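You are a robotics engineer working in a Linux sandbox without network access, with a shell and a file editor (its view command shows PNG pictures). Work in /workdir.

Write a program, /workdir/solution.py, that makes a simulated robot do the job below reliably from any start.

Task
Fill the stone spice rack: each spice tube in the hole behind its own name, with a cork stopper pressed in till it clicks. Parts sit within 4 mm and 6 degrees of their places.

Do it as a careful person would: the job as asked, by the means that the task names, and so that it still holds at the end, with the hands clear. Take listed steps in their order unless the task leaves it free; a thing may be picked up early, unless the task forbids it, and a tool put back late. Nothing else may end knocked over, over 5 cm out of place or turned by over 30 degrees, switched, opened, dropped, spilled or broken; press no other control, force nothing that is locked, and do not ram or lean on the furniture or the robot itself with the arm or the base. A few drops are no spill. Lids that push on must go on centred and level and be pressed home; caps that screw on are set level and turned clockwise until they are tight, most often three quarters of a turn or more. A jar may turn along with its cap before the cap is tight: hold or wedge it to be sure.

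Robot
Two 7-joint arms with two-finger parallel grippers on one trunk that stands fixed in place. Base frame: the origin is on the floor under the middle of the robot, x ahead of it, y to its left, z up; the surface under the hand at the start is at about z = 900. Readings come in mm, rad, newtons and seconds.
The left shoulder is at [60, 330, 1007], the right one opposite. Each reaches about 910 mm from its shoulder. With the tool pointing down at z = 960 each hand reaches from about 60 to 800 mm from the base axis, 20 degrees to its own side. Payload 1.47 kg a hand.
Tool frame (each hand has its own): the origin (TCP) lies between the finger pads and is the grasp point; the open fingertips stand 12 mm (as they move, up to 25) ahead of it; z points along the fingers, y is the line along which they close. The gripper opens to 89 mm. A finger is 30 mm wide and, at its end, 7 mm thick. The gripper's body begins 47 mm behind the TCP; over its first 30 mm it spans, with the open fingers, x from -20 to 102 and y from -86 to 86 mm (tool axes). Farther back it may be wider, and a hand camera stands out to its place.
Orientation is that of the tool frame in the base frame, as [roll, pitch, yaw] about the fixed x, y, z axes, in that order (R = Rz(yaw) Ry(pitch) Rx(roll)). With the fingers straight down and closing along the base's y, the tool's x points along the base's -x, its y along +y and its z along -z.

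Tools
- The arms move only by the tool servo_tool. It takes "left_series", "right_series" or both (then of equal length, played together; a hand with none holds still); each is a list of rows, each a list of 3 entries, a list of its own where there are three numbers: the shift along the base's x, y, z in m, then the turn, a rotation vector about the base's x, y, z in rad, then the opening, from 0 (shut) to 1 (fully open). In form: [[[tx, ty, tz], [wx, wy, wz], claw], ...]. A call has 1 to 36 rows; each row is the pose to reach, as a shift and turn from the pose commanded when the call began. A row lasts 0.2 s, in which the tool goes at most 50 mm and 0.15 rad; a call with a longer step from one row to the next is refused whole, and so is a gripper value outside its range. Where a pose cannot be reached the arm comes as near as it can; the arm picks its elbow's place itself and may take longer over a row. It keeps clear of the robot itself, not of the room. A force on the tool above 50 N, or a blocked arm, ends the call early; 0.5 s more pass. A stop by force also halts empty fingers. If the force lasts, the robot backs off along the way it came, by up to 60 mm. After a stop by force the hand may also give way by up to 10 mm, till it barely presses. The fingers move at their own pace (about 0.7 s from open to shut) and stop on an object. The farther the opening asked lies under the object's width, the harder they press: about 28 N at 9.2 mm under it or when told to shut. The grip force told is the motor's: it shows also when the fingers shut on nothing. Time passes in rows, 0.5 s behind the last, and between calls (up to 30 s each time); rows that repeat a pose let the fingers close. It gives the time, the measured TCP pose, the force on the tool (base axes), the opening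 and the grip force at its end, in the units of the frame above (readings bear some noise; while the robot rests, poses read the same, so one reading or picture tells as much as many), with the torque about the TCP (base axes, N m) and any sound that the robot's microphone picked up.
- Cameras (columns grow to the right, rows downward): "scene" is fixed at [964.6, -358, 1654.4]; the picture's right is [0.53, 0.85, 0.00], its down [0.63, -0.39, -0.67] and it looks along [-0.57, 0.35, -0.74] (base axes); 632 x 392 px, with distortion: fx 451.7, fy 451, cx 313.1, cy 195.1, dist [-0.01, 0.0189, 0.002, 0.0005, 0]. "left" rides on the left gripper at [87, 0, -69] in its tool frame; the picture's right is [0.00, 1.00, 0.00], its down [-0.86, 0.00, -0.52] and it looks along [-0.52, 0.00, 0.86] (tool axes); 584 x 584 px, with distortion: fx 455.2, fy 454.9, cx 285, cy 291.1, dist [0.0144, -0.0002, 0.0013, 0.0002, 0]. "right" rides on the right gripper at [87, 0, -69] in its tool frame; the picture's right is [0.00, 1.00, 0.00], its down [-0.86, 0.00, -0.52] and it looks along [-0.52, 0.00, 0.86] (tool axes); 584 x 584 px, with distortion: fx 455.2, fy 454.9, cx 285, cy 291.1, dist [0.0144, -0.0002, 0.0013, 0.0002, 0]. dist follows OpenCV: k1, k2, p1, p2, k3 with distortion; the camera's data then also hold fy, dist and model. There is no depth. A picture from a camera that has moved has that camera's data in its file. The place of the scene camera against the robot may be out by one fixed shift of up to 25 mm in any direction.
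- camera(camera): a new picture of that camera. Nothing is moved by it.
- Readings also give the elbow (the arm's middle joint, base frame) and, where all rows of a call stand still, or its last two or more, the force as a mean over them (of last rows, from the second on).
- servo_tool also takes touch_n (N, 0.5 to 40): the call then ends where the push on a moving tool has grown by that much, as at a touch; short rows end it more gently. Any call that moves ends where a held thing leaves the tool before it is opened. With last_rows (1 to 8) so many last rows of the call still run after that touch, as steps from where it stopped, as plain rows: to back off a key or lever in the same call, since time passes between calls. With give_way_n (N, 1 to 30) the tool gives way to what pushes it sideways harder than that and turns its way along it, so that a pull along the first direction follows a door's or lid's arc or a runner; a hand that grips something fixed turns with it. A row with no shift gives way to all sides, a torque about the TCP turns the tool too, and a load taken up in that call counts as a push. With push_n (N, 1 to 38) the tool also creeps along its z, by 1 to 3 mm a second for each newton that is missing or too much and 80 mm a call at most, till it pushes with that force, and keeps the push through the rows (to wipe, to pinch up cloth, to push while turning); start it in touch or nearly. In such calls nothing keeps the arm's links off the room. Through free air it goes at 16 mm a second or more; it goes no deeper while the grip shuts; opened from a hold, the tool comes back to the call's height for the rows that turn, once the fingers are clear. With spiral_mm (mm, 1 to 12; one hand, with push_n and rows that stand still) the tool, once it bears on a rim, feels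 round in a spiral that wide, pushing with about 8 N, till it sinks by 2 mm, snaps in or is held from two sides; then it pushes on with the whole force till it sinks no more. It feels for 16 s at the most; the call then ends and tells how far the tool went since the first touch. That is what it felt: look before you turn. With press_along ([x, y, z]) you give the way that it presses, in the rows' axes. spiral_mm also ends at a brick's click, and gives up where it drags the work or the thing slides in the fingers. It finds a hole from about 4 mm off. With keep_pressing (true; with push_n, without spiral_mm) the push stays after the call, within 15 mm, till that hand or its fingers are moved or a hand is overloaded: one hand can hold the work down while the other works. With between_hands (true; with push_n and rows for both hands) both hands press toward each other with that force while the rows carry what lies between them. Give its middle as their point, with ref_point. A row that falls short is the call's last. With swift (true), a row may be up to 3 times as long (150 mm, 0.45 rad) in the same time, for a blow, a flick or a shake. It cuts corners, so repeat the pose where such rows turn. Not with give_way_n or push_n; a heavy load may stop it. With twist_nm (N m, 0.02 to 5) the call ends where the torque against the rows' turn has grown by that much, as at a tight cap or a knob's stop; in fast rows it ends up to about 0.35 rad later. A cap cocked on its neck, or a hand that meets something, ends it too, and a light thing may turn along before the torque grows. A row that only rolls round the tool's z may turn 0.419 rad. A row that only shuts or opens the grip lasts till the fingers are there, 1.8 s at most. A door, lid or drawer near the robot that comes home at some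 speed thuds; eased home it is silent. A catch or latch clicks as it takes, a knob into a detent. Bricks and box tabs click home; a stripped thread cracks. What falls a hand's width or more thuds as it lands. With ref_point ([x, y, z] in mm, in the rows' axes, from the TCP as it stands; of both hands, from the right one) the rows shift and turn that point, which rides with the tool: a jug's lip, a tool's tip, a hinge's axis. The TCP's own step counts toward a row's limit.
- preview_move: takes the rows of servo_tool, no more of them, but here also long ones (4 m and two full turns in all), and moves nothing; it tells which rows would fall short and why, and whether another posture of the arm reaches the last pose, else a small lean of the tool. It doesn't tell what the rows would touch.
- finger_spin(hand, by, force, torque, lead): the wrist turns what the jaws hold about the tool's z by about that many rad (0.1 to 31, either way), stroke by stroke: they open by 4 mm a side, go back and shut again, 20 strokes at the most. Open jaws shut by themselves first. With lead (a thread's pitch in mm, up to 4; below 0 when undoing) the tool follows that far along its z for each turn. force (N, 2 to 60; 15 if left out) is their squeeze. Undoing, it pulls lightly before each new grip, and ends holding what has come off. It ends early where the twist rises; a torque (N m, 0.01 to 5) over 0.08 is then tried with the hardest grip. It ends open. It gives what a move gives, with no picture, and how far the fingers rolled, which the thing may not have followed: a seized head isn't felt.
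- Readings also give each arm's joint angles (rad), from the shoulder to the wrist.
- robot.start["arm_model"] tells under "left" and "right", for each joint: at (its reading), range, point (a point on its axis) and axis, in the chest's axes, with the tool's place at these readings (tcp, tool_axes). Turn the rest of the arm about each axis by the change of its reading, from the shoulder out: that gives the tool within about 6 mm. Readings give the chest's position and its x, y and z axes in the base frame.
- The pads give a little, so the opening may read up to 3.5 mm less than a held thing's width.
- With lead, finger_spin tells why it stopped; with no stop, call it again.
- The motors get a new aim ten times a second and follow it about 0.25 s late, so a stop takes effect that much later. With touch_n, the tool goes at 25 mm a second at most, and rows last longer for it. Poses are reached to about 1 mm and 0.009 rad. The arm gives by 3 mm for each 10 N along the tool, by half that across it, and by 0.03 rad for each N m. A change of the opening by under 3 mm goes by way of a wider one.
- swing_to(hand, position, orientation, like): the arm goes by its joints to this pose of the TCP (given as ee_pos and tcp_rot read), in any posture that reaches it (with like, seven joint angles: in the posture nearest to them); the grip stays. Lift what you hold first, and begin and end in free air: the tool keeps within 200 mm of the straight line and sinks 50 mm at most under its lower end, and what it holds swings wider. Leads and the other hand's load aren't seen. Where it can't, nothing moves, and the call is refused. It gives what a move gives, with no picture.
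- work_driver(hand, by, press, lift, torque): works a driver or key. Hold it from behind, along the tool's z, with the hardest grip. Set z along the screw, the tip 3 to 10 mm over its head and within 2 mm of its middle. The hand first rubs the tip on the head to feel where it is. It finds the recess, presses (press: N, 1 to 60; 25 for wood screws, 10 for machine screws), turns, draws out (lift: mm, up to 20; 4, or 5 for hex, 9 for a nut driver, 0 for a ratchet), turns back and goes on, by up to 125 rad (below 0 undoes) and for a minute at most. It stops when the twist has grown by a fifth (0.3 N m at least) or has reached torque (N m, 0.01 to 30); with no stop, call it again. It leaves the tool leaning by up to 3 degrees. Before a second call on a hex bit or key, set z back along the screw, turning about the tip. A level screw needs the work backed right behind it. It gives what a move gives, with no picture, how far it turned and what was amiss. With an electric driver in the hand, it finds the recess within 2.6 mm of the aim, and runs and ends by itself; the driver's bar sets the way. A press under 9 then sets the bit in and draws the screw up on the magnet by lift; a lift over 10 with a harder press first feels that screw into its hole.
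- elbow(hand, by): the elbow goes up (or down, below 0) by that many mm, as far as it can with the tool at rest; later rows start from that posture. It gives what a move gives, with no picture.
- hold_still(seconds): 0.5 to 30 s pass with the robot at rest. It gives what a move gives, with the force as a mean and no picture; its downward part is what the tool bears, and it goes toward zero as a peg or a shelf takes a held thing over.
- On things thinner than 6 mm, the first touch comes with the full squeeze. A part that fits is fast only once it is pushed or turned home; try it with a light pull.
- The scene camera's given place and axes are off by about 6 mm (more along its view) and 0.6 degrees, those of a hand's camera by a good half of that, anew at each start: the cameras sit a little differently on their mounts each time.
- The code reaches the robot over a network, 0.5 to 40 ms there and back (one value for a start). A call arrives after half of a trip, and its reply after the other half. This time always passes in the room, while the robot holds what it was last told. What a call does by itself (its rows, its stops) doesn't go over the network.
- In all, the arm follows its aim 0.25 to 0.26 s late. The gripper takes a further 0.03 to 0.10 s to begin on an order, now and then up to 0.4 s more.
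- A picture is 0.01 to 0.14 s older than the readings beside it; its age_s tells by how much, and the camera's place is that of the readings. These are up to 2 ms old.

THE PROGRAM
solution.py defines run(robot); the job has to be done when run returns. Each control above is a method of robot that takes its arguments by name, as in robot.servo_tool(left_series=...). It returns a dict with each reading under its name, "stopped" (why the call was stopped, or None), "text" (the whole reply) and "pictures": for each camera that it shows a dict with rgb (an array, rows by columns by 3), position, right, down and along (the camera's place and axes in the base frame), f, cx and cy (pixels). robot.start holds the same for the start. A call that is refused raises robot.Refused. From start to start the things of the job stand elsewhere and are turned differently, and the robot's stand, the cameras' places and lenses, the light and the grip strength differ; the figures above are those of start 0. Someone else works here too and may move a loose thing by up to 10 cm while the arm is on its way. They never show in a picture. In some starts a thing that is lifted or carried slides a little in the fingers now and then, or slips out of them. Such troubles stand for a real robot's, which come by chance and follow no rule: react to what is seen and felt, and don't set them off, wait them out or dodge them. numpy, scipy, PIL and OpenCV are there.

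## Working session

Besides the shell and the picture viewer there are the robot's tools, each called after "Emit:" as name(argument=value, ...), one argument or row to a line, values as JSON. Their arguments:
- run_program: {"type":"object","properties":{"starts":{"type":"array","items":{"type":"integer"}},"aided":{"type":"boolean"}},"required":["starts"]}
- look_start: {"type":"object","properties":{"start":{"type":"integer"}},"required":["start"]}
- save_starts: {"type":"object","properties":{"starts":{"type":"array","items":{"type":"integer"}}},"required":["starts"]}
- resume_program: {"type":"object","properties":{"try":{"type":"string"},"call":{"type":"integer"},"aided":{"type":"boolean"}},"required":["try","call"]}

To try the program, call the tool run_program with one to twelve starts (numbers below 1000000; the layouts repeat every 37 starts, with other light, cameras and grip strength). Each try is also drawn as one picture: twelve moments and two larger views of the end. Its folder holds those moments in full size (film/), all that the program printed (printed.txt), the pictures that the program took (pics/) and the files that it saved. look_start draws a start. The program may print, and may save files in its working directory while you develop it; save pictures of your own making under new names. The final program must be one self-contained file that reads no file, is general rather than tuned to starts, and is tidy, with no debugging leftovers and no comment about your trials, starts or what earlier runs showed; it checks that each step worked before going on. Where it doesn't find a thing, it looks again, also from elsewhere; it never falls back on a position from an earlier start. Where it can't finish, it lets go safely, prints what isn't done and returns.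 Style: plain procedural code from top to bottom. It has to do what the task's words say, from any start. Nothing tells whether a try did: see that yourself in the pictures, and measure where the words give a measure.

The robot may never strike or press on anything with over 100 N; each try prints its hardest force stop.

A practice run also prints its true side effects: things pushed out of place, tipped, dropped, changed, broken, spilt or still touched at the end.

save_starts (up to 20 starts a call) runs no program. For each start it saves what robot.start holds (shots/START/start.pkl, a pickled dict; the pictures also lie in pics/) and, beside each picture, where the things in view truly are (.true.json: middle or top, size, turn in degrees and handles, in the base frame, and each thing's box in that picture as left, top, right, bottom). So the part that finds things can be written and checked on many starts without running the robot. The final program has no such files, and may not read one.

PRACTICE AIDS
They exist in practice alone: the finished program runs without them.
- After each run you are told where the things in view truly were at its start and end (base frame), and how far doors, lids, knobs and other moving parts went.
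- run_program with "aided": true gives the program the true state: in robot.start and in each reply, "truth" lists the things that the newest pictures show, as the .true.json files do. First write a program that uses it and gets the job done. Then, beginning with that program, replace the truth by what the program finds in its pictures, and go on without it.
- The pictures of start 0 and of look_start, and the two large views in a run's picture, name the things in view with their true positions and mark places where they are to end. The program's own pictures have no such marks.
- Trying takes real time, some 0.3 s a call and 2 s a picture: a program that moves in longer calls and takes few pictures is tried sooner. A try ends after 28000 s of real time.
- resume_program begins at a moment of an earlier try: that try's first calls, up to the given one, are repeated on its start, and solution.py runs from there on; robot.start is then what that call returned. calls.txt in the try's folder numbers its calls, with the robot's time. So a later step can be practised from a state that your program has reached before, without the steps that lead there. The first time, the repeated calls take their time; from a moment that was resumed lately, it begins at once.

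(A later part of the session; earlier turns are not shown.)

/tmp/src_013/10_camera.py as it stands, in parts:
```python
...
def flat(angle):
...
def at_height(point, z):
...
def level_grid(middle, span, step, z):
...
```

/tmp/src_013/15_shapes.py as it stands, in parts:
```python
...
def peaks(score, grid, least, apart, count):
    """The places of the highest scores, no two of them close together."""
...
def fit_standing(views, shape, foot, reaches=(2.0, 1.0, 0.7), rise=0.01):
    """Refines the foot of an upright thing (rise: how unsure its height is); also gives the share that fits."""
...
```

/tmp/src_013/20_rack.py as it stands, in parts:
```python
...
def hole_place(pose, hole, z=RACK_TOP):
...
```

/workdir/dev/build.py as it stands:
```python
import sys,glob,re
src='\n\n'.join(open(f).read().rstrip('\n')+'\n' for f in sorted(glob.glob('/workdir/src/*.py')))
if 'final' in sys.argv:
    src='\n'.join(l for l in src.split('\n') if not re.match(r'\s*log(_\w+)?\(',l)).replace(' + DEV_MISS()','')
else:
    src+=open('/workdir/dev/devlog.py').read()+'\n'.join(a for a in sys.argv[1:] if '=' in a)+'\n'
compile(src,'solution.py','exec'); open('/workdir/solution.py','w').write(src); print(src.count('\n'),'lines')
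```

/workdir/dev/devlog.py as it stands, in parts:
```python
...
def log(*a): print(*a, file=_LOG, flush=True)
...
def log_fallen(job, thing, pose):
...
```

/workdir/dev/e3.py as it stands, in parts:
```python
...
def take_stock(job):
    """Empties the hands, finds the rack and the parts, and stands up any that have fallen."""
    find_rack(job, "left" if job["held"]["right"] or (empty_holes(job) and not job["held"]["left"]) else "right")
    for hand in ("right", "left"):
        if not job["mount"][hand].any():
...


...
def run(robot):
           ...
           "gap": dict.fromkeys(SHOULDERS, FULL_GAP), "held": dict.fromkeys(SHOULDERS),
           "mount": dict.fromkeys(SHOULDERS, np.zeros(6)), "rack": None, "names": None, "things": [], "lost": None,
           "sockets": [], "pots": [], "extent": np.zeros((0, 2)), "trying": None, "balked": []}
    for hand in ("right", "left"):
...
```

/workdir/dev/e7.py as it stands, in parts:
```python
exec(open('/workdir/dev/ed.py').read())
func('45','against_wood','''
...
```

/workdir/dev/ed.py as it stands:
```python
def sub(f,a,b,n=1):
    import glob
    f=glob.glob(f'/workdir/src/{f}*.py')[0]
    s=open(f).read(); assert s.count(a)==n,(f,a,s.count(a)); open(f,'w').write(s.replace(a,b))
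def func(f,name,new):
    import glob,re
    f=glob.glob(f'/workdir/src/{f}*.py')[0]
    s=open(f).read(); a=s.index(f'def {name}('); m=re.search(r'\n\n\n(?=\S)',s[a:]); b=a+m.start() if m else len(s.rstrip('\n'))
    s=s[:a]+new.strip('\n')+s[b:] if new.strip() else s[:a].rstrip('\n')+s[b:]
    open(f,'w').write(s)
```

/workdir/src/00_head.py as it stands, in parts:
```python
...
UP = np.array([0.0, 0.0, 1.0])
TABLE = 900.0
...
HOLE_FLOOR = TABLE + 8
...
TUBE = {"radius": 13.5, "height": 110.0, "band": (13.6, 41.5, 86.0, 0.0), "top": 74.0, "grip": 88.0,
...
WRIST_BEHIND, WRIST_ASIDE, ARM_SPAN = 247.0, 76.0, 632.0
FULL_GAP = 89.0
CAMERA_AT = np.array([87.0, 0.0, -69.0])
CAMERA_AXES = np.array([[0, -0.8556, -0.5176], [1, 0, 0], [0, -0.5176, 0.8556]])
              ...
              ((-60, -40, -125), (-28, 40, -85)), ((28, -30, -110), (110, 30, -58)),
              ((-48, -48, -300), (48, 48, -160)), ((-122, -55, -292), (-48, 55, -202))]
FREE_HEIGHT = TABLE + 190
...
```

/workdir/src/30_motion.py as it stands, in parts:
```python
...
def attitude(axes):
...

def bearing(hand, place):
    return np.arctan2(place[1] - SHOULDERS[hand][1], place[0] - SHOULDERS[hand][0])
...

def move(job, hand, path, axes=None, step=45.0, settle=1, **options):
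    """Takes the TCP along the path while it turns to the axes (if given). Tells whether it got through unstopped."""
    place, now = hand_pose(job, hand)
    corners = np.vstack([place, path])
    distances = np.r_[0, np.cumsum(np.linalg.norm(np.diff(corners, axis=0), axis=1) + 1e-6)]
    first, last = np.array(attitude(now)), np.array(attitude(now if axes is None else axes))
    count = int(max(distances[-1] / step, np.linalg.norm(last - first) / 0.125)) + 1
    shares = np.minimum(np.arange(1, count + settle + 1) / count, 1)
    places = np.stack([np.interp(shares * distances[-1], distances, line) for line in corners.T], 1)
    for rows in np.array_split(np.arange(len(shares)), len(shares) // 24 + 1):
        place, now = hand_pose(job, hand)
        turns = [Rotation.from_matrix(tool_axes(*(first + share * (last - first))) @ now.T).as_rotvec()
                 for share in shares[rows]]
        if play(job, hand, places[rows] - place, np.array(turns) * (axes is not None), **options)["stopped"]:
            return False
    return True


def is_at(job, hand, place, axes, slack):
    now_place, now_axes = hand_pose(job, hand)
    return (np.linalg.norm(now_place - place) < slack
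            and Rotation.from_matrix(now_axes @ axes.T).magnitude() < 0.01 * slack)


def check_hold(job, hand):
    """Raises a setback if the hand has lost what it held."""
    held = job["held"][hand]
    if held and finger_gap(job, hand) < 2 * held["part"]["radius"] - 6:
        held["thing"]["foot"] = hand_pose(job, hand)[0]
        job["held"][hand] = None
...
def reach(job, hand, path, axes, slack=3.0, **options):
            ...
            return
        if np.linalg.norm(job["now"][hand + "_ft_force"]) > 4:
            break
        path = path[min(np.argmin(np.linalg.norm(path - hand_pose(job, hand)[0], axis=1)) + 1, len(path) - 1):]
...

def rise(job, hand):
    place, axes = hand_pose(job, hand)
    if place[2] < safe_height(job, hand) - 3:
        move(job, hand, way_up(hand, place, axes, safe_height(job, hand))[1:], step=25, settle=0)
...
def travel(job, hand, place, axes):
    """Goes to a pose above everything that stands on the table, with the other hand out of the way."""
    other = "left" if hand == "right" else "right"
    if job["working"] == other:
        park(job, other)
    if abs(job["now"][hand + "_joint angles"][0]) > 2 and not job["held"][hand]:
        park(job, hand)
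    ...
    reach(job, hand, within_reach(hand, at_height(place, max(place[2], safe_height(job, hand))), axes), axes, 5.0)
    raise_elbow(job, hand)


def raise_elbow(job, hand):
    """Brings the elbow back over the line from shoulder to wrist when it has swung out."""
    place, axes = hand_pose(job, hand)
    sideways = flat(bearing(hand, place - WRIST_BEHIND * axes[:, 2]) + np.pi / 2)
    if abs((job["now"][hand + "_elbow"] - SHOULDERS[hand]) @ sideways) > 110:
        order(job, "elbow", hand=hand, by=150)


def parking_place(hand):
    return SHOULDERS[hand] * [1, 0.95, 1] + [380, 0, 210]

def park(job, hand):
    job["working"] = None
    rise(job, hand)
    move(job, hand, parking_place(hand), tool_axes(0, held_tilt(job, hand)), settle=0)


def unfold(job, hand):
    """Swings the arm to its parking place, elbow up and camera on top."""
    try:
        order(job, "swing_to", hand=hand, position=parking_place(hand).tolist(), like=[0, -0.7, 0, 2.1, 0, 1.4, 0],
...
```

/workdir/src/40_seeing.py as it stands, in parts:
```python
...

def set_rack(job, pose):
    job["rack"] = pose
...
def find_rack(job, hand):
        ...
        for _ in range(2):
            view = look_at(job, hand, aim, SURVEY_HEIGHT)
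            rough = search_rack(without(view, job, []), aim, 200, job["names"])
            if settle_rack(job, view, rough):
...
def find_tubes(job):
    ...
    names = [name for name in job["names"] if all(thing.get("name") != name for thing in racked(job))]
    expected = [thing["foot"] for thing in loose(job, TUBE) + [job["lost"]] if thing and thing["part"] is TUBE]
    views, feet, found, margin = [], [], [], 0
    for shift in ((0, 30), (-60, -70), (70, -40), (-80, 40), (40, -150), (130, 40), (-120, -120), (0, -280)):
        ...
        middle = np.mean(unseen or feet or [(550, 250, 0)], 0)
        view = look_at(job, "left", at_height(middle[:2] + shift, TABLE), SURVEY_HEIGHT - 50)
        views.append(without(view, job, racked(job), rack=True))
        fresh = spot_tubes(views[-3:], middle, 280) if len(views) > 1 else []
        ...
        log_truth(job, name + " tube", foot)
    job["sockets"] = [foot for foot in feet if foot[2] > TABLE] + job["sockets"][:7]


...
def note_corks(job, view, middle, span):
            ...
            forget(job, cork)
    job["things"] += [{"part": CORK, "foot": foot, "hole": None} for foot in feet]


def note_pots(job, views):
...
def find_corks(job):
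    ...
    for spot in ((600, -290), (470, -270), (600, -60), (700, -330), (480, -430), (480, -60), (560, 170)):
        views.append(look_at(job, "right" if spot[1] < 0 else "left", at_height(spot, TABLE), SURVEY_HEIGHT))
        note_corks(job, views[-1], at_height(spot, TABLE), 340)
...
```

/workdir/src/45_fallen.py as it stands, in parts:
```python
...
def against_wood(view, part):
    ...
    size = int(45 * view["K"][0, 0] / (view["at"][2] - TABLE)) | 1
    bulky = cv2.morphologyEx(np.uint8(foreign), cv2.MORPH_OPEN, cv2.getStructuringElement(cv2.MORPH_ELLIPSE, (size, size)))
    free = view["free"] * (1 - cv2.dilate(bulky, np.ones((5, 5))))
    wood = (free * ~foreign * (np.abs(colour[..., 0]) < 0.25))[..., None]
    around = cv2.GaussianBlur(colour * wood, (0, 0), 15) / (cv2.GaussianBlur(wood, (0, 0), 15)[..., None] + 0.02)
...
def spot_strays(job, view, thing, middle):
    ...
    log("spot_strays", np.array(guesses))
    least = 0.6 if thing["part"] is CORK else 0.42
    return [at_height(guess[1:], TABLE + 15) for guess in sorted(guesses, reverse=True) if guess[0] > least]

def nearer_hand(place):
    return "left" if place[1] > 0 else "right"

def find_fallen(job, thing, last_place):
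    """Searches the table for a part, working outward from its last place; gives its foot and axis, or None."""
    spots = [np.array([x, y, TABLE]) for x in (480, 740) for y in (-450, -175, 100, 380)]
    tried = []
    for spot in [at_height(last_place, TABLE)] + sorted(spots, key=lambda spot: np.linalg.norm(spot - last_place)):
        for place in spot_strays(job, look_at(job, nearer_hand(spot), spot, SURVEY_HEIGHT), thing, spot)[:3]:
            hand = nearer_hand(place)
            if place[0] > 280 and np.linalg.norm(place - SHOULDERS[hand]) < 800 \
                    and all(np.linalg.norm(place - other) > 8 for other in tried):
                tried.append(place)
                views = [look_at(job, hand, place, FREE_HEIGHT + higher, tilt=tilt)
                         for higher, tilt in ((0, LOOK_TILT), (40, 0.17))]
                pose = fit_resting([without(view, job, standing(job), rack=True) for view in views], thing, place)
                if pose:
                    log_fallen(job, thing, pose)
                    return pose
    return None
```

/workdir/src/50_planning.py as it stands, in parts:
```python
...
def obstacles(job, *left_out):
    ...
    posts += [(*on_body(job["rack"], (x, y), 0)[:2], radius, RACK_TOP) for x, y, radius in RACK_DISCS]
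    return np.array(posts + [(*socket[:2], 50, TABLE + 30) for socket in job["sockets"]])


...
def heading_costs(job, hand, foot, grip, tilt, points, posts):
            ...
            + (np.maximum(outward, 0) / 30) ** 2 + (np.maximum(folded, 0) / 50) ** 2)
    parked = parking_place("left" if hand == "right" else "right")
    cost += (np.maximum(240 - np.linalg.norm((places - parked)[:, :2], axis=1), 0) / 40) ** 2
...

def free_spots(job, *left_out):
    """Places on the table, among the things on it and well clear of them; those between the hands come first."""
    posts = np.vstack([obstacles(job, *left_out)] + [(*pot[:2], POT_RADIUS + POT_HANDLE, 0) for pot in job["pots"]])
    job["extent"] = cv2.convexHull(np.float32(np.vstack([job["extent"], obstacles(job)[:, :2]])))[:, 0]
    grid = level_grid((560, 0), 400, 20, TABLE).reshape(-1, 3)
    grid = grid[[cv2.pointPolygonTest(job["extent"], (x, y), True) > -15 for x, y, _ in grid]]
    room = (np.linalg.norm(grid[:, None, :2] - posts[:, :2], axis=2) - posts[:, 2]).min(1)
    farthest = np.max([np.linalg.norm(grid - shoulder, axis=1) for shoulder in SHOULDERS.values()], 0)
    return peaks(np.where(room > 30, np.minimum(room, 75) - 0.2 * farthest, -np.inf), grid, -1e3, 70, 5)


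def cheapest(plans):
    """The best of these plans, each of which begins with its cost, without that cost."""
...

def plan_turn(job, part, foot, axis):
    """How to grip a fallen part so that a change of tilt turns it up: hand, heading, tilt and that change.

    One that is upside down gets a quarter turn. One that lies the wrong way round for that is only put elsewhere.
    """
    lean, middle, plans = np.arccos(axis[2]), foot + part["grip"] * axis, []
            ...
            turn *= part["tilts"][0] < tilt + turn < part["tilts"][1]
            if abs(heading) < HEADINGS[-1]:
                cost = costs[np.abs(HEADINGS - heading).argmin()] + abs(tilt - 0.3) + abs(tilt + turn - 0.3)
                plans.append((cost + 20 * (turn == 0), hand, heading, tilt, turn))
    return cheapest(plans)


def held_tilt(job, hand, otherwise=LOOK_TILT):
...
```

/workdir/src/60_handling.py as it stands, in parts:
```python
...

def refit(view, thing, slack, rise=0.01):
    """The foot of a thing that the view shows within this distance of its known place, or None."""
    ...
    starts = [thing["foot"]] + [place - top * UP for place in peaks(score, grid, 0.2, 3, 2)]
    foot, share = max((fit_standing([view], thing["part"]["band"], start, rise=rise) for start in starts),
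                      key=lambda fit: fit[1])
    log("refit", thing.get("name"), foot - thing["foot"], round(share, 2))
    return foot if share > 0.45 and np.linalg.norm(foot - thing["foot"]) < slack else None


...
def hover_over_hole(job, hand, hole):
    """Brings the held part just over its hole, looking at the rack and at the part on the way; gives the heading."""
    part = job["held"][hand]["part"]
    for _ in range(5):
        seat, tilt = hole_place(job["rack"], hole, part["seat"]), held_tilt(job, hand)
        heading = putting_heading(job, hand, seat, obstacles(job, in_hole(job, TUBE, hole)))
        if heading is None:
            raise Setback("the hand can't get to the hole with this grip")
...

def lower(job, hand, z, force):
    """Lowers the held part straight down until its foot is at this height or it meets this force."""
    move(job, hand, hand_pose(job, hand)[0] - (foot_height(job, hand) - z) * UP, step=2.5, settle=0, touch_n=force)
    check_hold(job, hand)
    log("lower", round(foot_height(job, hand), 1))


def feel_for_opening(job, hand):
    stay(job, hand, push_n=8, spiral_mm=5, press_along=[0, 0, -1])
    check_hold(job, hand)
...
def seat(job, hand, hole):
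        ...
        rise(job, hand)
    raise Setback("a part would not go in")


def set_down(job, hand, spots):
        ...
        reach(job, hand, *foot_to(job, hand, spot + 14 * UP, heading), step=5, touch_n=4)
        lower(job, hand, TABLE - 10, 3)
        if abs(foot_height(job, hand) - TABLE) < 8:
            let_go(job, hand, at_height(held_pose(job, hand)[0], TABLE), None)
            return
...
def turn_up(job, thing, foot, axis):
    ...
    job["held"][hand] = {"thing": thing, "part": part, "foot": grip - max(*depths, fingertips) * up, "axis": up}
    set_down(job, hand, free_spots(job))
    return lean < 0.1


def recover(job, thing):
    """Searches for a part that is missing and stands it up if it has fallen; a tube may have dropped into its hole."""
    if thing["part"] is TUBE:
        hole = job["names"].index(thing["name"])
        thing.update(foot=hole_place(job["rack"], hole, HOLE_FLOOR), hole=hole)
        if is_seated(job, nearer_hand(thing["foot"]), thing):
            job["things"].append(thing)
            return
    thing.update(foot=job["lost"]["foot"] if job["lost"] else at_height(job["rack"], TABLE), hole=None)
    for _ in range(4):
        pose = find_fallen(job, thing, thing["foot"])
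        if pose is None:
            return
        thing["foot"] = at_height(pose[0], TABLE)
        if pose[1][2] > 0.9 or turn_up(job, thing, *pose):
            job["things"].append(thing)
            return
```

```bash
cd /workdir && cat > dev/e8.py <<'EOF'
exec(open('/workdir/dev/ed.py').read())
sub('45','''    bulky = cv2.morphologyEx(np.uint8(foreign), cv2.MORPH_OPEN, cv2.getStructuringElement(cv2.MORPH_ELLIPSE, (size, size)))
    free = view["free"] * (1 - cv2.dilate(bulky, np.ones((5, 5))))
''','''    disc = cv2.getStructuringElement(cv2.MORPH_ELLIPSE, (size, size))
    free = view["free"] * (1 - cv2.dilate(cv2.morphologyEx(np.uint8(foreign), cv2.MORPH_OPEN, disc), np.ones((5, 5))))
''')
sub('00','((-122, -55, -292), (-48, 55, -202))','((-128, -92, -295), (-48, 92, -198))')
sub('00','''FULL_GAP = 89.0
''','''PARKING = {"left": np.array([480.0, 340.0, 1200.0]), "right": np.array([480.0, -450.0, 1200.0])}
ELBOW_ASIDE = 420.0
FULL_GAP = 89.0
''')
func('30','parking_place','')
sub('30','parking_place(hand)','PARKING[hand]',2)
sub('50','''parking_place("left" if hand == "right" else "right")''','PARKING[other_hand(hand)]')
sub('30','''def bearing(hand, place):''','''def other_hand(hand):
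    return "left" if hand == "right" else "right"


def hand_for(place, usual="right"):
    """The hand on the side of this place; near the middle, the usual one."""
    return usual if abs(place[1]) < 130 else "left" if place[1] > 0 else "right"


def bearing(hand, place):''')
sub('30','''    other = "left" if hand == "right" else "right"
    if job["working"] == other:
        park(job, other)
''','''    if job["working"] == other_hand(hand):
        park(job, other_hand(hand))
''')
func('30','move','''
def move(job, hand, path, axes=None, step=45.0, settle=1, **options):
    """Takes the TCP along the path while it turns to the axes (if given). Tells whether it got through unstopped.

    A long way is gone in stages, so that the elbow can be brought in before it swings out far.
    """
    place, now = hand_pose(job, hand)
    corners = np.vstack([place, path])
    distances = np.r_[0, np.cumsum(np.linalg.norm(np.diff(corners, axis=0), axis=1) + 1e-6)]
    first, last = np.array(attitude(now)), np.array(attitude(now if axes is None else axes))
    count = int(max(distances[-1] / step, np.linalg.norm(last - first) / 0.125)) + 1
    stride = (distances[-1] + 150 * np.linalg.norm(last - first)) / count
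    done = 0
    while done < count:
        if done:
            raise_elbow(job, hand)
        room = max(ELBOW_ASIDE - abs(job["now"][hand + "_elbow"][1]), 60)
        upto = min(done + int(np.clip(round(room / stride), 1, 24)), count)
        shares = np.minimum(np.arange(done + 1, upto + 1 + settle * (upto == count)) / count, 1)
        place, now = hand_pose(job, hand)
        shifts = np.stack([np.interp(shares * distances[-1], distances, line) for line in corners.T], 1) - place
        turns = np.array([Rotation.from_matrix(tool_axes(*(first + share * (last - first))) @ now.T).as_rotvec()
                          for share in shares]) * (axes is not None)
        if np.linalg.norm(shifts[0]) > 49.5 or np.linalg.norm(turns[0]) > 0.148 \\
                or play(job, hand, shifts, turns, **options)["stopped"]:
            return False
        done = upto
    return True
''')
sub('30','step=45.0, settle=1','step=42.0, settle=1')
sub('30','''        if np.linalg.norm(job["now"][hand + "_ft_force"]) > 4:
''','''        if np.linalg.norm(job["now"][hand + "_ft_force"]) > 4 or "blocked" in str(job["now"]["stopped"]):
''')
func('30','raise_elbow','''
def raise_elbow(job, hand):
    """Brings the elbow back over the line from shoulder to wrist when it has swung aside, above all outward."""
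    (place, axes), elbow = hand_pose(job, hand), job["now"][hand + "_elbow"]
    aside = (elbow - SHOULDERS[hand]) @ flat(bearing(hand, place - WRIST_BEHIND * axes[:, 2]) + np.pi / 2)
    outward = aside * np.sign(elbow[1]) > 45 and abs(elbow[1]) > ELBOW_ASIDE - 50
    if (outward or abs(aside) > 110) and place[2] > FREE_HEIGHT - 60:
        order(job, "elbow", hand=hand, by=150)
''')
func('30','park','''
def park(job, hand):
    job["working"] = None
    rise(job, hand)
    for _ in range(3):
        if move(job, hand, PARKING[hand], tool_axes(0, held_tilt(job, hand)), settle=0) \\
                or "blocked" in str(job["now"]["stopped"]):
            break
''')
func('45','nearer_hand','')
func('45','find_fallen','''
def find_fallen(job, thing, last_place):
    """Searches the table for a part, working outward from its last place; gives its foot and axis, or None."""
    spots = [np.array([x, y, TABLE]) for x in (480, 740) for y in (-450, -175, 100, 380)]
    tried = []
    for spot in [at_height(last_place, TABLE)] + sorted(spots, key=lambda spot: np.linalg.norm(spot - last_place)):
        hand = hand_for(spot, job["working"] or "right")
        for place in spot_strays(job, look_at(job, hand, spot, SURVEY_HEIGHT), thing, spot)[:3]:
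            hand = hand_for(place, hand)
            if place[0] > 280 and np.linalg.norm(place - SHOULDERS[hand]) < 800 \\
                    and all(np.linalg.norm(place - other) > 8 for other in tried):
                tried.append(place)
                views = [look_at(job, hand, place, FREE_HEIGHT + higher, tilt=tilt)
                         for higher, tilt in ((0, LOOK_TILT), (40, 0.17))]
                pose = fit_resting([without(view, job, standing(job), rack=True) for view in views], thing, place)
                if pose:
                    log_fallen(job, thing, pose)
                    return pose
    return None
''')
sub('45','least = 0.6 if thing["part"] is CORK else 0.42','least = 0.55 if thing["part"] is CORK else 0.38')
sub('40','''            view = look_at(job, hand, aim, SURVEY_HEIGHT)
''','''            hand = hand if job["held"][hand] and abs(aim[1]) < 250 else hand_for(aim, hand)
            view = look_at(job, hand, aim, SURVEY_HEIGHT)
''')
sub('40','''        view = look_at(job, "left", at_height(middle[:2] + shift, TABLE), SURVEY_HEIGHT - 50)
''','''        aim = at_height(middle[:2] + shift, TABLE)
        view = look_at(job, hand_for(aim, "left"), aim, SURVEY_HEIGHT - 50)
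''')
sub('40','''    job["sockets"] = [foot for foot in feet if foot[2] > TABLE] + job["sockets"][:7]
''','''    job["sockets"] += [foot for foot in feet
                       if foot[2] > TABLE and all(np.linalg.norm(foot - known) > 8 for known in job["sockets"])]
''')
sub('40','''look_at(job, "right" if spot[1] < 0 else "left", at_height(spot, TABLE), SURVEY_HEIGHT)''','''look_at(job, hand_for(spot), at_height(spot, TABLE), SURVEY_HEIGHT)''')
sub('40','''    job["things"] += [{"part": CORK, "foot": foot, "hole": None} for foot in feet]
''','''    job["things"] += [{"part": CORK, "foot": foot, "hole": None} for foot in feet
                      if all(np.linalg.norm((foot - place)[:2]) > 20 for place in lying_places(job))]
''')
sub('40','''def set_rack(job, pose):''','''def lying_places(job):
    """Points along the fallen parts that had to be left lying for now."""
    return [place for places in job["lying"].values() for place in places]


def set_rack(job, pose):''')
sub('50','''    return np.array(posts + [(*socket[:2], 50, TABLE + 30) for socket in job["sockets"]])
''','''    posts += [(*place[:2], 17, TABLE + 30) for place in lying_places(job)]
    return np.array(posts + [(*socket[:2], 50, TABLE + 30) for socket in job["sockets"]])
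''')
func('50','free_spots','''
def free_spots(job, *left_out):
    """Places on the table, among the things on it and well clear of them; those between the hands come first."""
    posts = np.vstack([obstacles(job, *left_out)] + [(*pot[:2], POT_RADIUS + POT_HANDLE, 0) for pot in job["pots"]])
    job["extent"] = cv2.convexHull(np.float32(np.vstack([job["extent"], obstacles(job)[:, :2]])))[:, 0]
    grid = level_grid((560, 0), 400, 10, TABLE).reshape(-1, 3)
    inside = np.array([cv2.pointPolygonTest(job["extent"], (x, y), True) for x, y, _ in grid])
    room = (np.linalg.norm(grid[:, None, :2] - posts[:, :2], axis=2) - posts[:, 2]).min(1)
    farthest = np.max([np.linalg.norm(grid - shoulder, axis=1) for shoulder in SHOULDERS.values()], 0)
    worth = np.minimum(room, 75) + 0.6 * np.minimum(inside, 45) - 0.2 * farthest
    return peaks(np.where((room > 30) & (inside > 0), worth, -np.inf), grid, -1e3, 60, 6)
''')
sub('50','''    """How to grip a fallen part so that a change of tilt turns it up: hand, heading, tilt and that change.

    One that is upside down gets a quarter turn. One that lies the wrong way round for that is only put elsewhere.
''','''    """The ways to grip a fallen part so that a change of tilt turns it up: cost, hand, heading, tilt and that change.

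    One that is upside down gets a quarter turn. One that lies the wrong way round for that is only put elsewhere.
''')
sub('50','def plan_turn(','def turning_plans(')
sub('50','''            if abs(heading) < HEADINGS[-1]:
                cost = costs[np.abs(HEADINGS - heading).argmin()] + abs(tilt - 0.3) + abs(tilt + turn - 0.3)
                plans.append((cost + 20 * (turn == 0), hand, heading, tilt, turn))
    return cheapest(plans)
''','''            cost = costs[np.abs(HEADINGS - heading).argmin()] + abs(tilt - 0.3) + abs(tilt + turn - 0.3)
            if abs(heading) < HEADINGS[-1] and np.isfinite(cost):
                plans.append((cost + 20 * (turn == 0), hand, heading, tilt, turn))
    return plans
''')
sub('60','''    return foot if share > 0.45 and np.linalg.norm(foot - thing["foot"]) < slack else None
''','''    clear = share > (0.45 if thing["part"] is TUBE else 0.55)
    return foot if clear and np.linalg.norm(foot - thing["foot"]) < slack else None
''')
sub('60','def refit(view, thing, slack, rise=0.01):','def refit(view, thing, slack):')
sub('60','''    foot, share = max((fit_standing([view], thing["part"]["band"], start, rise=rise) for start in starts),
                      key=lambda fit: fit[1])
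''','''    foot, share = max((fit_standing([view], thing["part"]["band"], start) for start in starts), key=lambda fit: fit[1])
''')
sub('60','''def lower(job, hand, z, force):
    """Lowers the held part straight down until its foot is at this height or it meets this force."""
    move(job, hand, hand_pose(job, hand)[0] - (foot_height(job, hand) - z) * UP, step=2.5, settle=0, touch_n=force)
    check_hold(job, hand)
    log("lower", round(foot_height(job, hand), 1))
''','''def lower(job, hand, z, force):
    """Lowers the held part straight down until its foot is at this height or it meets this force; tells if it did."""
    way = z - foot_height(job, hand)
    shifts = np.linspace(0, way, min(int(abs(way) / 2.5), 35) + 2)[1:, None] * UP
    reply = play(job, hand, shifts, 0 * shifts, touch_n=force)
    check_hold(job, hand)
    log("lower", round(foot_height(job, hand), 1))
    return bool(reply["stopped"])
''')
sub('60','''        lower(job, hand, TABLE - 10, 3)
        if abs(foot_height(job, hand) - TABLE) < 8:
''','''        if lower(job, hand, TABLE - 25, 3) and foot_height(job, hand) < TABLE + 8:
''')
sub('60','''    part = job["held"][hand]["part"]
    for _ in range(4):
        if insert(job, hand, hole, hover_over_hole(job, hand, hole)):
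            thing = let_go(job, hand, hole_place(job["rack"], hole, part["seat"]), hole)
''','''    thing = job["held"][hand]["thing"]
    for _ in range(3):
        if insert(job, hand, hole, hover_over_hole(job, hand, hole)):
            let_go(job, hand, hole_place(job["rack"], hole, thing["part"]["seat"]), hole)
''')
sub('60','''    raise Setback("a part would not go in")
''','''    set_down(job, hand, free_spots(job))
    lose(job, thing, "a part would not go in")
''')
sub('60','''    rise(job, hand)
    return held["thing"]
''','''    rise(job, hand)
''')
func('60','turn_up','''
def turn_up(job, thing, foot, axis, plan):
    """Takes a fallen part, turns it toward upright and puts it down. Tells whether it was turned all the way."""
    part, (hand, heading, tilt, turn) = thing["part"], plan
    middle, axes = foot + part["grip"] * axis, tool_axes(heading, tilt)
    grip, lean, up = low_grip(middle[2] - TABLE, tilt), np.arccos(axis[2]) - abs(turn), UP @ tool_axes(0, tilt + turn)
    thing["foot"], job["gap"][hand], job["trying"] = middle, part["open"] + 10, (middle, heading)
    travel(job, hand, middle - axes @ grip, axes)
    close_on(job, hand, thing, middle - axes @ grip, axes)
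    depths = [(part["grip"] - end) * np.cos(lean) + radius * np.sin(lean)
              for radius, *ends, _ in pieces(thing) for end in ends]
    fingertips = ((grip - hand_points(2 * part["radius"])) @ up).max() + 1
    job["held"][hand] = {"thing": thing, "part": part, "foot": grip - max(*depths, fingertips) * up, "axis": up}
    set_down(job, hand, free_spots(job))
    return lean < 0.1
''')
func('60','recover','''
def recover(job, thing):
    """Searches for a part that is missing and stands it up if it has fallen; a tube may have dropped into its hole."""
    part, name = thing["part"], thing.get("name")
    if part is TUBE:
        hole = job["names"].index(name)
        thing.update(foot=hole_place(job["rack"], hole, HOLE_FLOOR), hole=hole)
        if is_seated(job, hand_for(thing["foot"]), thing):
            job["things"].append(thing)
            return
    last_place = job["lost"]["foot"] if job["lost"] else at_height(job["rack"], TABLE)
    thing.update(foot=job["lying"].pop(name, [last_place])[0], hole=None)
    for _ in range(5):
        pose = find_fallen(job, thing, thing["foot"])
        if pose is None:
            return
        foot, axis = pose
        if axis[2] > 0.9:
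            job["things"].append({**thing, "foot": foot})
            return
        plans = turning_plans(job, part, foot, axis)
        if not plans:
            job["lying"][name] = [foot + along * axis for along in np.arange(7, part["height"], 13)]
            return
        if turn_up(job, thing, foot, axis, cheapest(plans)) and part is TUBE:
            job["things"].append(thing)
            find_tubes(job)
            return
''')
sub('70','"lost": None,\n','"lost": None,\n')
sub('70','''"sockets": [], "pots": [], "extent"''','''"lying": {}, "sockets": [], "pots": [], "extent"''')
sub('70','''    find_rack(job, "left" if job["held"]["right"] or (empty_holes(job) and not job["held"]["left"]) else "right")
''','''    find_rack(job, job["working"] or "left")
''')
EOF
python dev/e8.py && python dev/build.py 'DROPS=(2,10,13)' && grep -n "nearer_hand\|parking_place\|plan_turn" src/*.py; awk 'length>120' src/*.py | grep -v "^ *log" | cut -c1-80; python - <<'EOF'
import pickle,numpy as np
R=pickle.load(open('/tmp/rows.pkl','rb'))
P={'left':np.array([480,-450]),'right':np.array([480,340])}
d=sorted((round(np.linalg.norm(r[4][:2]-P[r[3]])),r[0],r[1],r[3],r[4].round().tolist()) for r in R); print(d[:1],d[5:60:9])
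EOF
```

```text
1827 lines
    reach(job, hand, *foot_to(job, hand, hole_place(job["rack"], hole, mouth + 6
[(154, '012_start23', 237, 'right', [595.0, 238.0, 1089.0])] [(177, '014_start103', 109, 'left', [432.0, -280.0, 1194.0]), (201, '012_start22', 195, 'right', [609.0, 187.0, 1090.0]), (204, '012_start22', 198, 'right', [614.0, 186.0, 1002.0]), (206, '012_start21', 161, 'right', [507.0, 136.0, 1004.0]), (209, '011_start8', 279, 'right', [568.0, 151.0, 1004.0]), (215, '011_start23', 220, 'right', [646.0, 203.0, 1001.0]), (216, '012_start23', 218, 'right', [649.0, 205.0, 1001.0])]
```

```bash
cd /workdir && cat > dev/e9.py <<'EOF'
exec(open('/workdir/dev/ed.py').read())
sub('30','''        if np.linalg.norm(shifts[0]) > 49.5 or np.linalg.norm(turns[0]) > 0.148 \\
                or play(job, hand, shifts, turns, **options)["stopped"]:
            return False
''','''        lead_in = int(max(np.linalg.norm(shifts[0]) / 48, np.linalg.norm(turns[0]) / 0.14)) + 2
        shifts, turns = (np.vstack([np.linspace(0, rows[0], lead_in)[1:-1], rows]) for rows in (shifts, turns))
        if play(job, hand, shifts, turns, **options)["stopped"]:
            return False
''')
func('30','park','''
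def park(job, hand):
    job["working"] = None
    rise(job, hand)
    move(job, hand, PARKING[hand], tool_axes(0, held_tilt(job, hand)), settle=0)
''')
sub('30','step=42.0, settle=1','step=45.0, settle=1')
sub('40','''    expected = [thing["foot"] for thing in loose(job, TUBE) + [job["lost"]] if thing and thing["part"] is TUBE]
''','''    expected = [tube["foot"] for tube in loose(job, TUBE)]
    if len(expected) < len(names) and job["lost"] and job["lost"]["part"] is TUBE:
        expected.append(job["lost"]["foot"])
''')
sub('70','''    find_rack(job, job["working"] or "left")
''','''    hand = job["working"] or "left"
    find_rack(job, other_hand(hand) if job["held"][hand] else hand)
''')
EOF
python dev/e9.py && python dev/build.py 'DROPS=(2,10,13)' && python -c "
import numpy as np; print(np.linspace(0,np.array([1.,2,3]),2)[1:-1].shape)"
```

```text
1828 lines
(0, 3)
```

Emit:
run_program(
  starts=[100,103,104,109,4,111],
  aided=true,
)

```text
start 100: the program ran to its end; ended at 1803 s after 1319 calls; force stops 0; side effects: basil pot was pushed out of place; picture: runs/015_start100/film.png
truly, at the start (base frame, mm): stone spice rack middle [523.0, 116.0, 919.0], turned 158.0 degrees; cinnamon tube middle [558.0, 370.0, 963.0], turned -128.0 degrees; cloves tube middle [607.0, 333.0, 963.0], turned -103.0 degrees; star anise tube middle [569.0, 416.0, 963.0], turned -78.0 degrees; cardamom tube middle [629.0, 427.0, 963.0], turned -128.0 degrees; orange peel tube middle [547.0, 323.0, 963.0], turned -103.0 degrees; allspice tube middle [618.0, 380.0, 963.0], turned -78.0 degrees; ginger tube middle [596.0, 287.0, 963.0], turned -128.0 degrees; cork stopper middle [511.0, -44.0, 913.0], turned -102.0 degrees; cork stopper middle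 [365.0, -106.0, 913.0], turned 92.0 degrees; cork stopper middle [363.0, -183.0, 913.0], turned -86.0 degrees; cork stopper middle [477.0, -147.0, 913.0], turned 21.0 degrees; cork stopper middle [610.0, -139.0, 913.0], turned -124.0 degrees; cork stopper middle [578.0, -44.0, 913.0], turned -114.0 degrees; cork stopper middle [514.0, -209.0, 913.0], turned 142.0 degrees
truly, at the end (base frame, mm): stone spice rack middle [523.0, 116.0, 919.0], turned 158.0 degrees; cinnamon tube middle [638.0, 55.0, 963.0], turned 160.0 degrees; cloves tube middle [596.0, 71.0, 963.0], turned 21.0 degrees; star anise tube middle [557.0, 88.0, 963.0], turned -119.0 degrees; cardamom tube middle [517.0, 103.0, 963.0], turned 140.0 degrees; orange peel tube middle [477.0, 118.0, 963.0], turned -128.0 degrees; allspice tube middle [438.0, 134.0, 963.0], turned -102.0 degrees; ginger tube middle [399.0, 151.0, 963.0], turned -154.0 degrees; cork stopper middle [399.0, 151.0, 1019.0], turned -128.0 degrees; cork stopper middle [557.0, 88.0, 1019.0], turned 121.0 degrees; cork stopper middle [438.0, 134.0, 1019.0], turned 117.0 degrees; cork stopper middle [596.0, 71.0, 1019.0], turned 45.0 degrees; cork stopper middle [517.0, 103.0, 1019.0], turned -107.0 degrees; cork stopper middle [477.0, 118.0, 1019.0], turned -150.0 degrees; cork stopper middle [638.0, 55.0, 1019.0], turned 166.0 degrees; tube carrier middle [586.0, 363.0, 915.0], turned -104.0 degrees
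Setback: a part slipped out of the fingers
Setback: a part slipped out of the fingers
Setback: a part is no longer where it was
Setback: a part slipped out of the fingers
Setback: the fingers did not close on the part
Setback: a part is no longer where it was
The rack is filled and corked.

start 103: the program ran to its end; ended at 787 s after 586 calls; force stops 0; side effects: none; picture: runs/015_start103/film.png
truly, at the start (base frame, mm): stone spice rack middle [658.0, -38.0, 919.0], turned -179.0 degrees; cinnamon tube middle [480.0, 240.0, 963.0], turned -123.0 degrees; cloves tube middle [532.0, 208.0, 963.0], turned -98.0 degrees; star anise tube middle [487.0, 288.0, 963.0], turned -73.0 degrees; cardamom tube middle [546.0, 303.0, 963.0], turned -123.0 degrees; orange peel tube middle [473.0, 193.0, 963.0], turned -98.0 degrees; allspice tube middle [539.0, 256.0, 963.0], turned -73.0 degrees; ginger tube middle [525.0, 161.0, 963.0], turned -123.0 degrees; cork stopper middle [556.0, -189.0, 913.0], turned -77.0 degrees; cork stopper middle [485.0, -240.0, 913.0], turned -101.0 degrees; cork stopper middle [493.0, -371.0, 913.0], turned -82.0 degrees; cork stopper middle [532.0, -317.0, 913.0], turned -84.0 degrees; cork stopper middle [545.0, -390.0, 913.0], turned -96.0 degrees; cork stopper middle [563.0, -260.0, 913.0], turned 88.0 degrees; cork stopper middle [624.0, -374.0, 913.0], turned 162.0 degrees; tube carrier middle [508.0, 236.0, 915.0], turned -98.0 degrees
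truly, at the end (base frame, mm): stone spice rack middle [658.0, -38.0, 919.0], turned -179.0 degrees; cinnamon tube middle [640.0, 37.0, 935.0], turned -65.0 degrees; cloves tube middle [744.0, -50.0, 963.0], turned -15.0 degrees; star anise tube middle [701.0, -52.0, 963.0], turned -77.0 degrees; cardamom tube middle [659.0, -53.0, 963.0], turned -64.0 degrees; orange peel tube middle [615.0, -53.0, 963.0], turned -92.0 degrees; allspice tube middle [572.0, -52.0, 963.0], turned -77.0 degrees; ginger tube middle [529.0, -55.0, 963.0], turned -111.0 degrees; cork stopper middle [528.0, -160.0, 913.0], turned -81.0 degrees; cork stopper middle [485.0, -240.0, 913.0], turned -101.0 degrees; cork stopper middle [493.0, -371.0, 913.0], turned -82.0 degrees; cork stopper middle [532.0, -317.0, 913.0], turned -84.0 degrees; cork stopper middle [545.0, -390.0, 913.0], turned -96.0 degrees; cork stopper middle [563.0, -260.0, 913.0], turned 88.0 degrees; cork stopper middle [763.0, -381.0, 914.0], turned 141.0 degrees; tube carrier middle [507.0, 236.0, 915.0], turned -98.0 degrees
Setback: a part slipped out of the fingers
Setback: a part would not go in
Setback: a part slipped out of the fingers
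Setback: the right hand was held up on its way
Setback: the right hand was held up on its way
Setback: the right hand was held up on its way
Setback: the right hand was held up on its way
Not done: the cinnamon tube is not corked; the cloves tube is not corked; the star anise tube is not corked; the cardamom tube is not corked; the orange peel tube is not corked; the allspice tube is not corked; the ginger tube is not corked

start 104: the program ran to its end; ended at 1154 s after 922 calls; force stops 0; side effects: none; picture: runs/015_start104/film.png
truly, at the start (base frame, mm): stone spice rack middle [595.0, -158.0, 919.0], turned 178.0 degrees; cinnamon tube middle [527.0, 239.0, 963.0], turned -81.0 degrees; cloves tube middle [586.0, 250.0, 963.0], turned -56.0 degrees; star anise tube middle [500.0, 279.0, 963.0], turned -31.0 degrees; cardamom tube middle [533.0, 330.0, 963.0], turned -81.0 degrees; orange peel tube middle [554.0, 199.0, 963.0], turned -56.0 degrees; allspice tube middle [560.0, 290.0, 963.0], turned -31.0 degrees; ginger tube middle [613.0, 211.0, 963.0], turned -81.0 degrees; cork stopper middle [415.0, -275.0, 913.0], turned -79.0 degrees; cork stopper middle [455.0, -330.0, 913.0], turned -76.0 degrees; cork stopper middle [434.0, -429.0, 913.0], turned -91.0 degrees; cork stopper middle [480.0, -248.0, 913.0], turned 15.0 degrees; cork stopper middle [535.0, -302.0, 913.0], turned -88.0 degrees; cork stopper middle [694.0, -250.0, 913.0], turned -111.0 degrees; cork stopper middle [608.0, -299.0, 913.0], turned -76.0 degrees; tube carrier middle [550.0, 254.0, 915.0], turned -56.0 degrees
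truly, at the end (base frame, mm): stone spice rack middle [595.0, -158.0, 919.0], turned 178.0 degrees; cinnamon tube middle [724.0, -178.0, 963.0], turned -153.0 degrees; cloves tube middle [682.0, -174.0, 963.0], turned -65.0 degrees; star anise tube middle [638.0, -175.0, 963.0], turned -35.0 degrees; cardamom tube middle [594.0, -172.0, 963.0], turned -65.0 degrees; orange peel tube middle [552.0, -170.0, 963.0], turned -60.0 degrees; allspice tube middle [508.0, -170.0, 963.0], turned -43.0 degrees; ginger tube middle [465.0, -168.0, 963.0], turned -77.0 degrees; cork stopper middle [508.0, -170.0, 1019.0], turned -109.0 degrees; cork stopper middle [476.0, -224.0, 914.0], turned -146.0 degrees; cork stopper middle [594.0, -172.0, 1019.0], turned -64.0 degrees; cork stopper middle [638.0, -175.0, 1019.0], turned 10.0 degrees; cork stopper middle [682.0, -174.0, 1019.0], turned 62.0 degrees; cork stopper middle [552.0, -170.0, 1019.0], turned -132.0 degrees; cork stopper middle [724.0, -178.0, 1019.0], turned -64.0 degrees; tube carrier middle [550.0, 254.0, 915.0], turned -56.0 degrees
Setback: a part slipped out of the fingers
Setback: a part slipped out of the fingers
Setback: a part slipped out of the fingers
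Setback: a part is missing
Setback: a part is no longer where it was
Setback: a part is missing
Setback: a part is missing
Setback: a part is no longer where it was
Setback: a part is missing
Not done: the ginger tube is not corked

start 109: the program ran to its end; ended at 1410 s after 1059 calls; force stops 0; side effects: none; picture: runs/015_start109/film.png
truly, at the start (base frame, mm): stone spice rack middle [710.0, -82.0, 919.0], turned -86.0 degrees; cinnamon tube middle [555.0, 183.0, 963.0], turned -119.0 degrees; cloves tube middle [610.0, 156.0, 963.0], turned -94.0 degrees; star anise tube middle [558.0, 231.0, 963.0], turned -69.0 degrees; cardamom tube middle [615.0, 251.0, 963.0], turned -119.0 degrees; orange peel tube middle [552.0, 135.0, 963.0], turned -94.0 degrees; allspice tube middle [612.0, 204.0, 963.0], turned -69.0 degrees; ginger tube middle [607.0, 108.0, 963.0], turned -119.0 degrees; cork stopper middle [518.0, -172.0, 913.0], turned -79.0 degrees; cork stopper middle [522.0, -349.0, 913.0], turned -150.0 degrees; cork stopper middle [571.0, -473.0, 913.0], turned 35.0 degrees; cork stopper middle [582.0, -246.0, 913.0], turned -81.0 degrees; cork stopper middle [610.0, -328.0, 913.0], turned -83.0 degrees; cork stopper middle [738.0, -274.0, 913.0], turned -92.0 degrees; cork stopper middle [798.0, -373.0, 913.0], turned -110.0 degrees
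truly, at the end (base frame, mm): stone spice rack middle [710.0, -82.0, 919.0], turned -86.0 degrees; cinnamon tube middle [713.0, 47.0, 963.0], turned -175.0 degrees; cloves tube middle [717.0, 6.0, 963.0], turned -146.0 degrees; star anise tube middle [721.0, -37.0, 963.0], turned -57.0 degrees; cardamom tube middle [724.0, -80.0, 963.0], turned 162.0 degrees; orange peel tube middle [728.0, -123.0, 963.0], turned -169.0 degrees; allspice tube middle [559.0, 34.0, 913.0], turned -43.0 degrees; ginger tube middle [735.0, -208.0, 963.0], turned 169.0 degrees; cork stopper middle [713.0, 47.0, 1019.0], turned -79.0 degrees; cork stopper middle [728.0, -123.0, 1019.0], turned -134.0 degrees; cork stopper middle [721.0, -37.0, 1019.0], turned 149.0 degrees; cork stopper middle [717.0, 6.0, 1019.0], turned -21.0 degrees; cork stopper middle [724.0, -80.0, 1019.0], turned -11.0 degrees; cork stopper middle [518.0, -81.0, 913.0], turned -93.0 degrees; cork stopper middle [798.0, -373.0, 913.0], turned -110.0 degrees; tube carrier middle [583.0, 182.0, 915.0], turned -94.0 degrees
Setback: a part slipped out of the fingers
Setback: a part slipped out of the fingers
Setback: a part slipped out of the fingers
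Setback: a part slipped out of the fingers
Setback: a part would not go in
Setback: a part would not go in
Setback: the right hand was held up on its way
Setback: the right hand was held up on its way
Setback: the right hand was held up on its way
Setback: the right hand was held up on its way
Not done: the allspice tube is not corked; the ginger tube is not corked

start 4: the program ran to its end; ended at 1136 s after 837 calls; force stops 0; side effects: none; picture: runs/015_start4/film.png
truly, at the start (base frame, mm): stone spice rack middle [546.0, -72.0, 919.0], turned 18.0 degrees; cinnamon tube middle [414.0, 125.0, 963.0], turned -113.0 degrees; cloves tube middle [471.0, 102.0, 963.0], turned -88.0 degrees; star anise tube middle [413.0, 173.0, 963.0], turned -63.0 degrees; cardamom tube middle [468.0, 198.0, 963.0], turned -113.0 degrees; orange peel tube middle [416.0, 77.0, 963.0], turned -88.0 degrees; allspice tube middle [470.0, 150.0, 963.0], turned -63.0 degrees; ginger tube middle [473.0, 55.0, 963.0], turned -113.0 degrees; cork stopper middle [415.0, -336.0, 913.0], turned -36.0 degrees; cork stopper middle [490.0, -293.0, 913.0], turned -63.0 degrees; cork stopper middle [463.0, -499.0, 913.0], turned -65.0 degrees; cork stopper middle [408.0, -283.0, 913.0], turned -92.0 degrees; cork stopper middle [373.0, -430.0, 913.0], turned -64.0 degrees; cork stopper middle [574.0, -333.0, 913.0], turned -115.0 degrees; cork stopper middle [453.0, -401.0, 913.0], turned -111.0 degrees; tube carrier middle [442.0, 126.0, 915.0], turned -88.0 degrees
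truly, at the end (base frame, mm): stone spice rack middle [546.0, -72.0, 919.0], turned 18.0 degrees; cinnamon tube middle [419.0, -99.0, 963.0], turned -134.0 degrees; cloves tube middle [459.0, -85.0, 963.0], turned -38.0 degrees; star anise tube middle [502.0, -72.0, 963.0], turned 4.0 degrees; cardamom tube middle [541.0, -60.0, 963.0], turned -105.0 degrees; orange peel tube middle [582.0, -46.0, 963.0], turned -129.0 degrees; allspice tube middle [624.0, -32.0, 963.0], turned -113.0 degrees; ginger tube middle [664.0, -18.0, 963.0], turned -177.0 degrees; cork stopper middle [502.0, -72.0, 1019.0], turned 43.0 degrees; cork stopper middle [664.0, -18.0, 1019.0], turned -51.0 degrees; cork stopper middle [582.0, -46.0, 1019.0], turned -17.0 degrees; cork stopper middle [459.0, -85.0, 1019.0], turned -113.0 degrees; cork stopper middle [419.0, -99.0, 1019.0], turned 47.0 degrees; cork stopper middle [624.0, -32.0, 1019.0], turned 33.0 degrees; cork stopper middle [541.0, -60.0, 1019.0], turned 29.0 degrees; steel stock pot middle [670.0, -603.0, 976.0], turned 0.0 degrees
Setback: a part slipped out of the fingers
Setback: a part is no longer where it was
Setback: a part slipped out of the fingers
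Setback: a part slipped out of the fingers
The rack is filled and corked.

start 111: the program ran to its end; ended at 2029 s after 1499 calls; force stops 0; side effects: none; picture: runs/015_start111/film.png
truly, at the start (base frame, mm): stone spice rack middle [518.0, 7.0, 919.0], turned -162.0 degrees; cinnamon tube middle [491.0, 252.0, 963.0], turned -114.0 degrees; cloves tube middle [547.0, 229.0, 963.0], turned -89.0 degrees; star anise tube middle [490.0, 300.0, 963.0], turned -64.0 degrees; cardamom tube middle [546.0, 325.0, 963.0], turned -114.0 degrees; orange peel tube middle [491.0, 204.0, 963.0], turned -89.0 degrees; allspice tube middle [546.0, 277.0, 963.0], turned -64.0 degrees; ginger tube middle [548.0, 181.0, 963.0], turned -114.0 degrees; cork stopper middle [391.0, -133.0, 913.0], turned -53.0 degrees; cork stopper middle [377.0, -273.0, 913.0], turned -99.0 degrees; cork stopper middle [483.0, -412.0, 913.0], turned -56.0 degrees; cork stopper middle [487.0, -254.0, 913.0], turned -78.0 degrees; cork stopper middle [374.0, -327.0, 913.0], turned -109.0 degrees; cork stopper middle [572.0, -199.0, 913.0], turned -69.0 degrees; cork stopper middle [614.0, -276.0, 913.0], turned -114.0 degrees; tube carrier middle [519.0, 253.0, 915.0], turned -89.0 degrees
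truly, at the end (base frame, mm): stone spice rack middle [518.0, 7.0, 919.0], turned -162.0 degrees; cinnamon tube middle [644.0, 33.0, 963.0], turned -82.0 degrees; cloves tube middle [430.0, -230.0, 914.0], turned -74.0 degrees; star anise tube middle [562.0, 7.0, 963.0], turned -93.0 degrees; cardamom tube middle [521.0, -7.0, 963.0], turned -95.0 degrees; orange peel tube middle [481.0, -20.0, 963.0], turned -109.0 degrees; allspice tube middle [439.0, -34.0, 963.0], turned -40.0 degrees; ginger tube middle [400.0, -47.0, 963.0], turned -154.0 degrees; cork stopper middle [562.0, 7.0, 1019.0], turned -120.0 degrees; cork stopper middle [375.0, -281.0, 913.0], turned -107.0 degrees; cork stopper middle [525.0, -126.0, 914.0], turned -16.0 degrees; cork stopper middle [487.0, -255.0, 913.0], turned -78.0 degrees; cork stopper middle [374.0, -327.0, 913.0], turned -109.0 degrees; cork stopper middle [644.0, 33.0, 1019.0], turned -49.0 degrees; cork stopper middle [421.0, -140.0, 913.0], turned 157.0 degrees; tube carrier middle [519.0, 253.0, 915.0], turned -89.0 degrees
Setback: a part slipped out of the fingers
Setback: a part is no longer where it was
Setback: a part slipped out of the fingers
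Setback: a part is no longer where it was
Setback: a part is no longer where it was
Setback: a part would not go in
Setback: a part would not go in
Setback: a part slipped out of the fingers
Setback: a part would not go in
Setback: a part is no longer where it was
Setback: a part would not go in
Not done: the cloves tube is not corked; the cardamom tube is not corked; the orange peel tube is not corked; the allspice tube is not corked; the ginger tube is not corked
```

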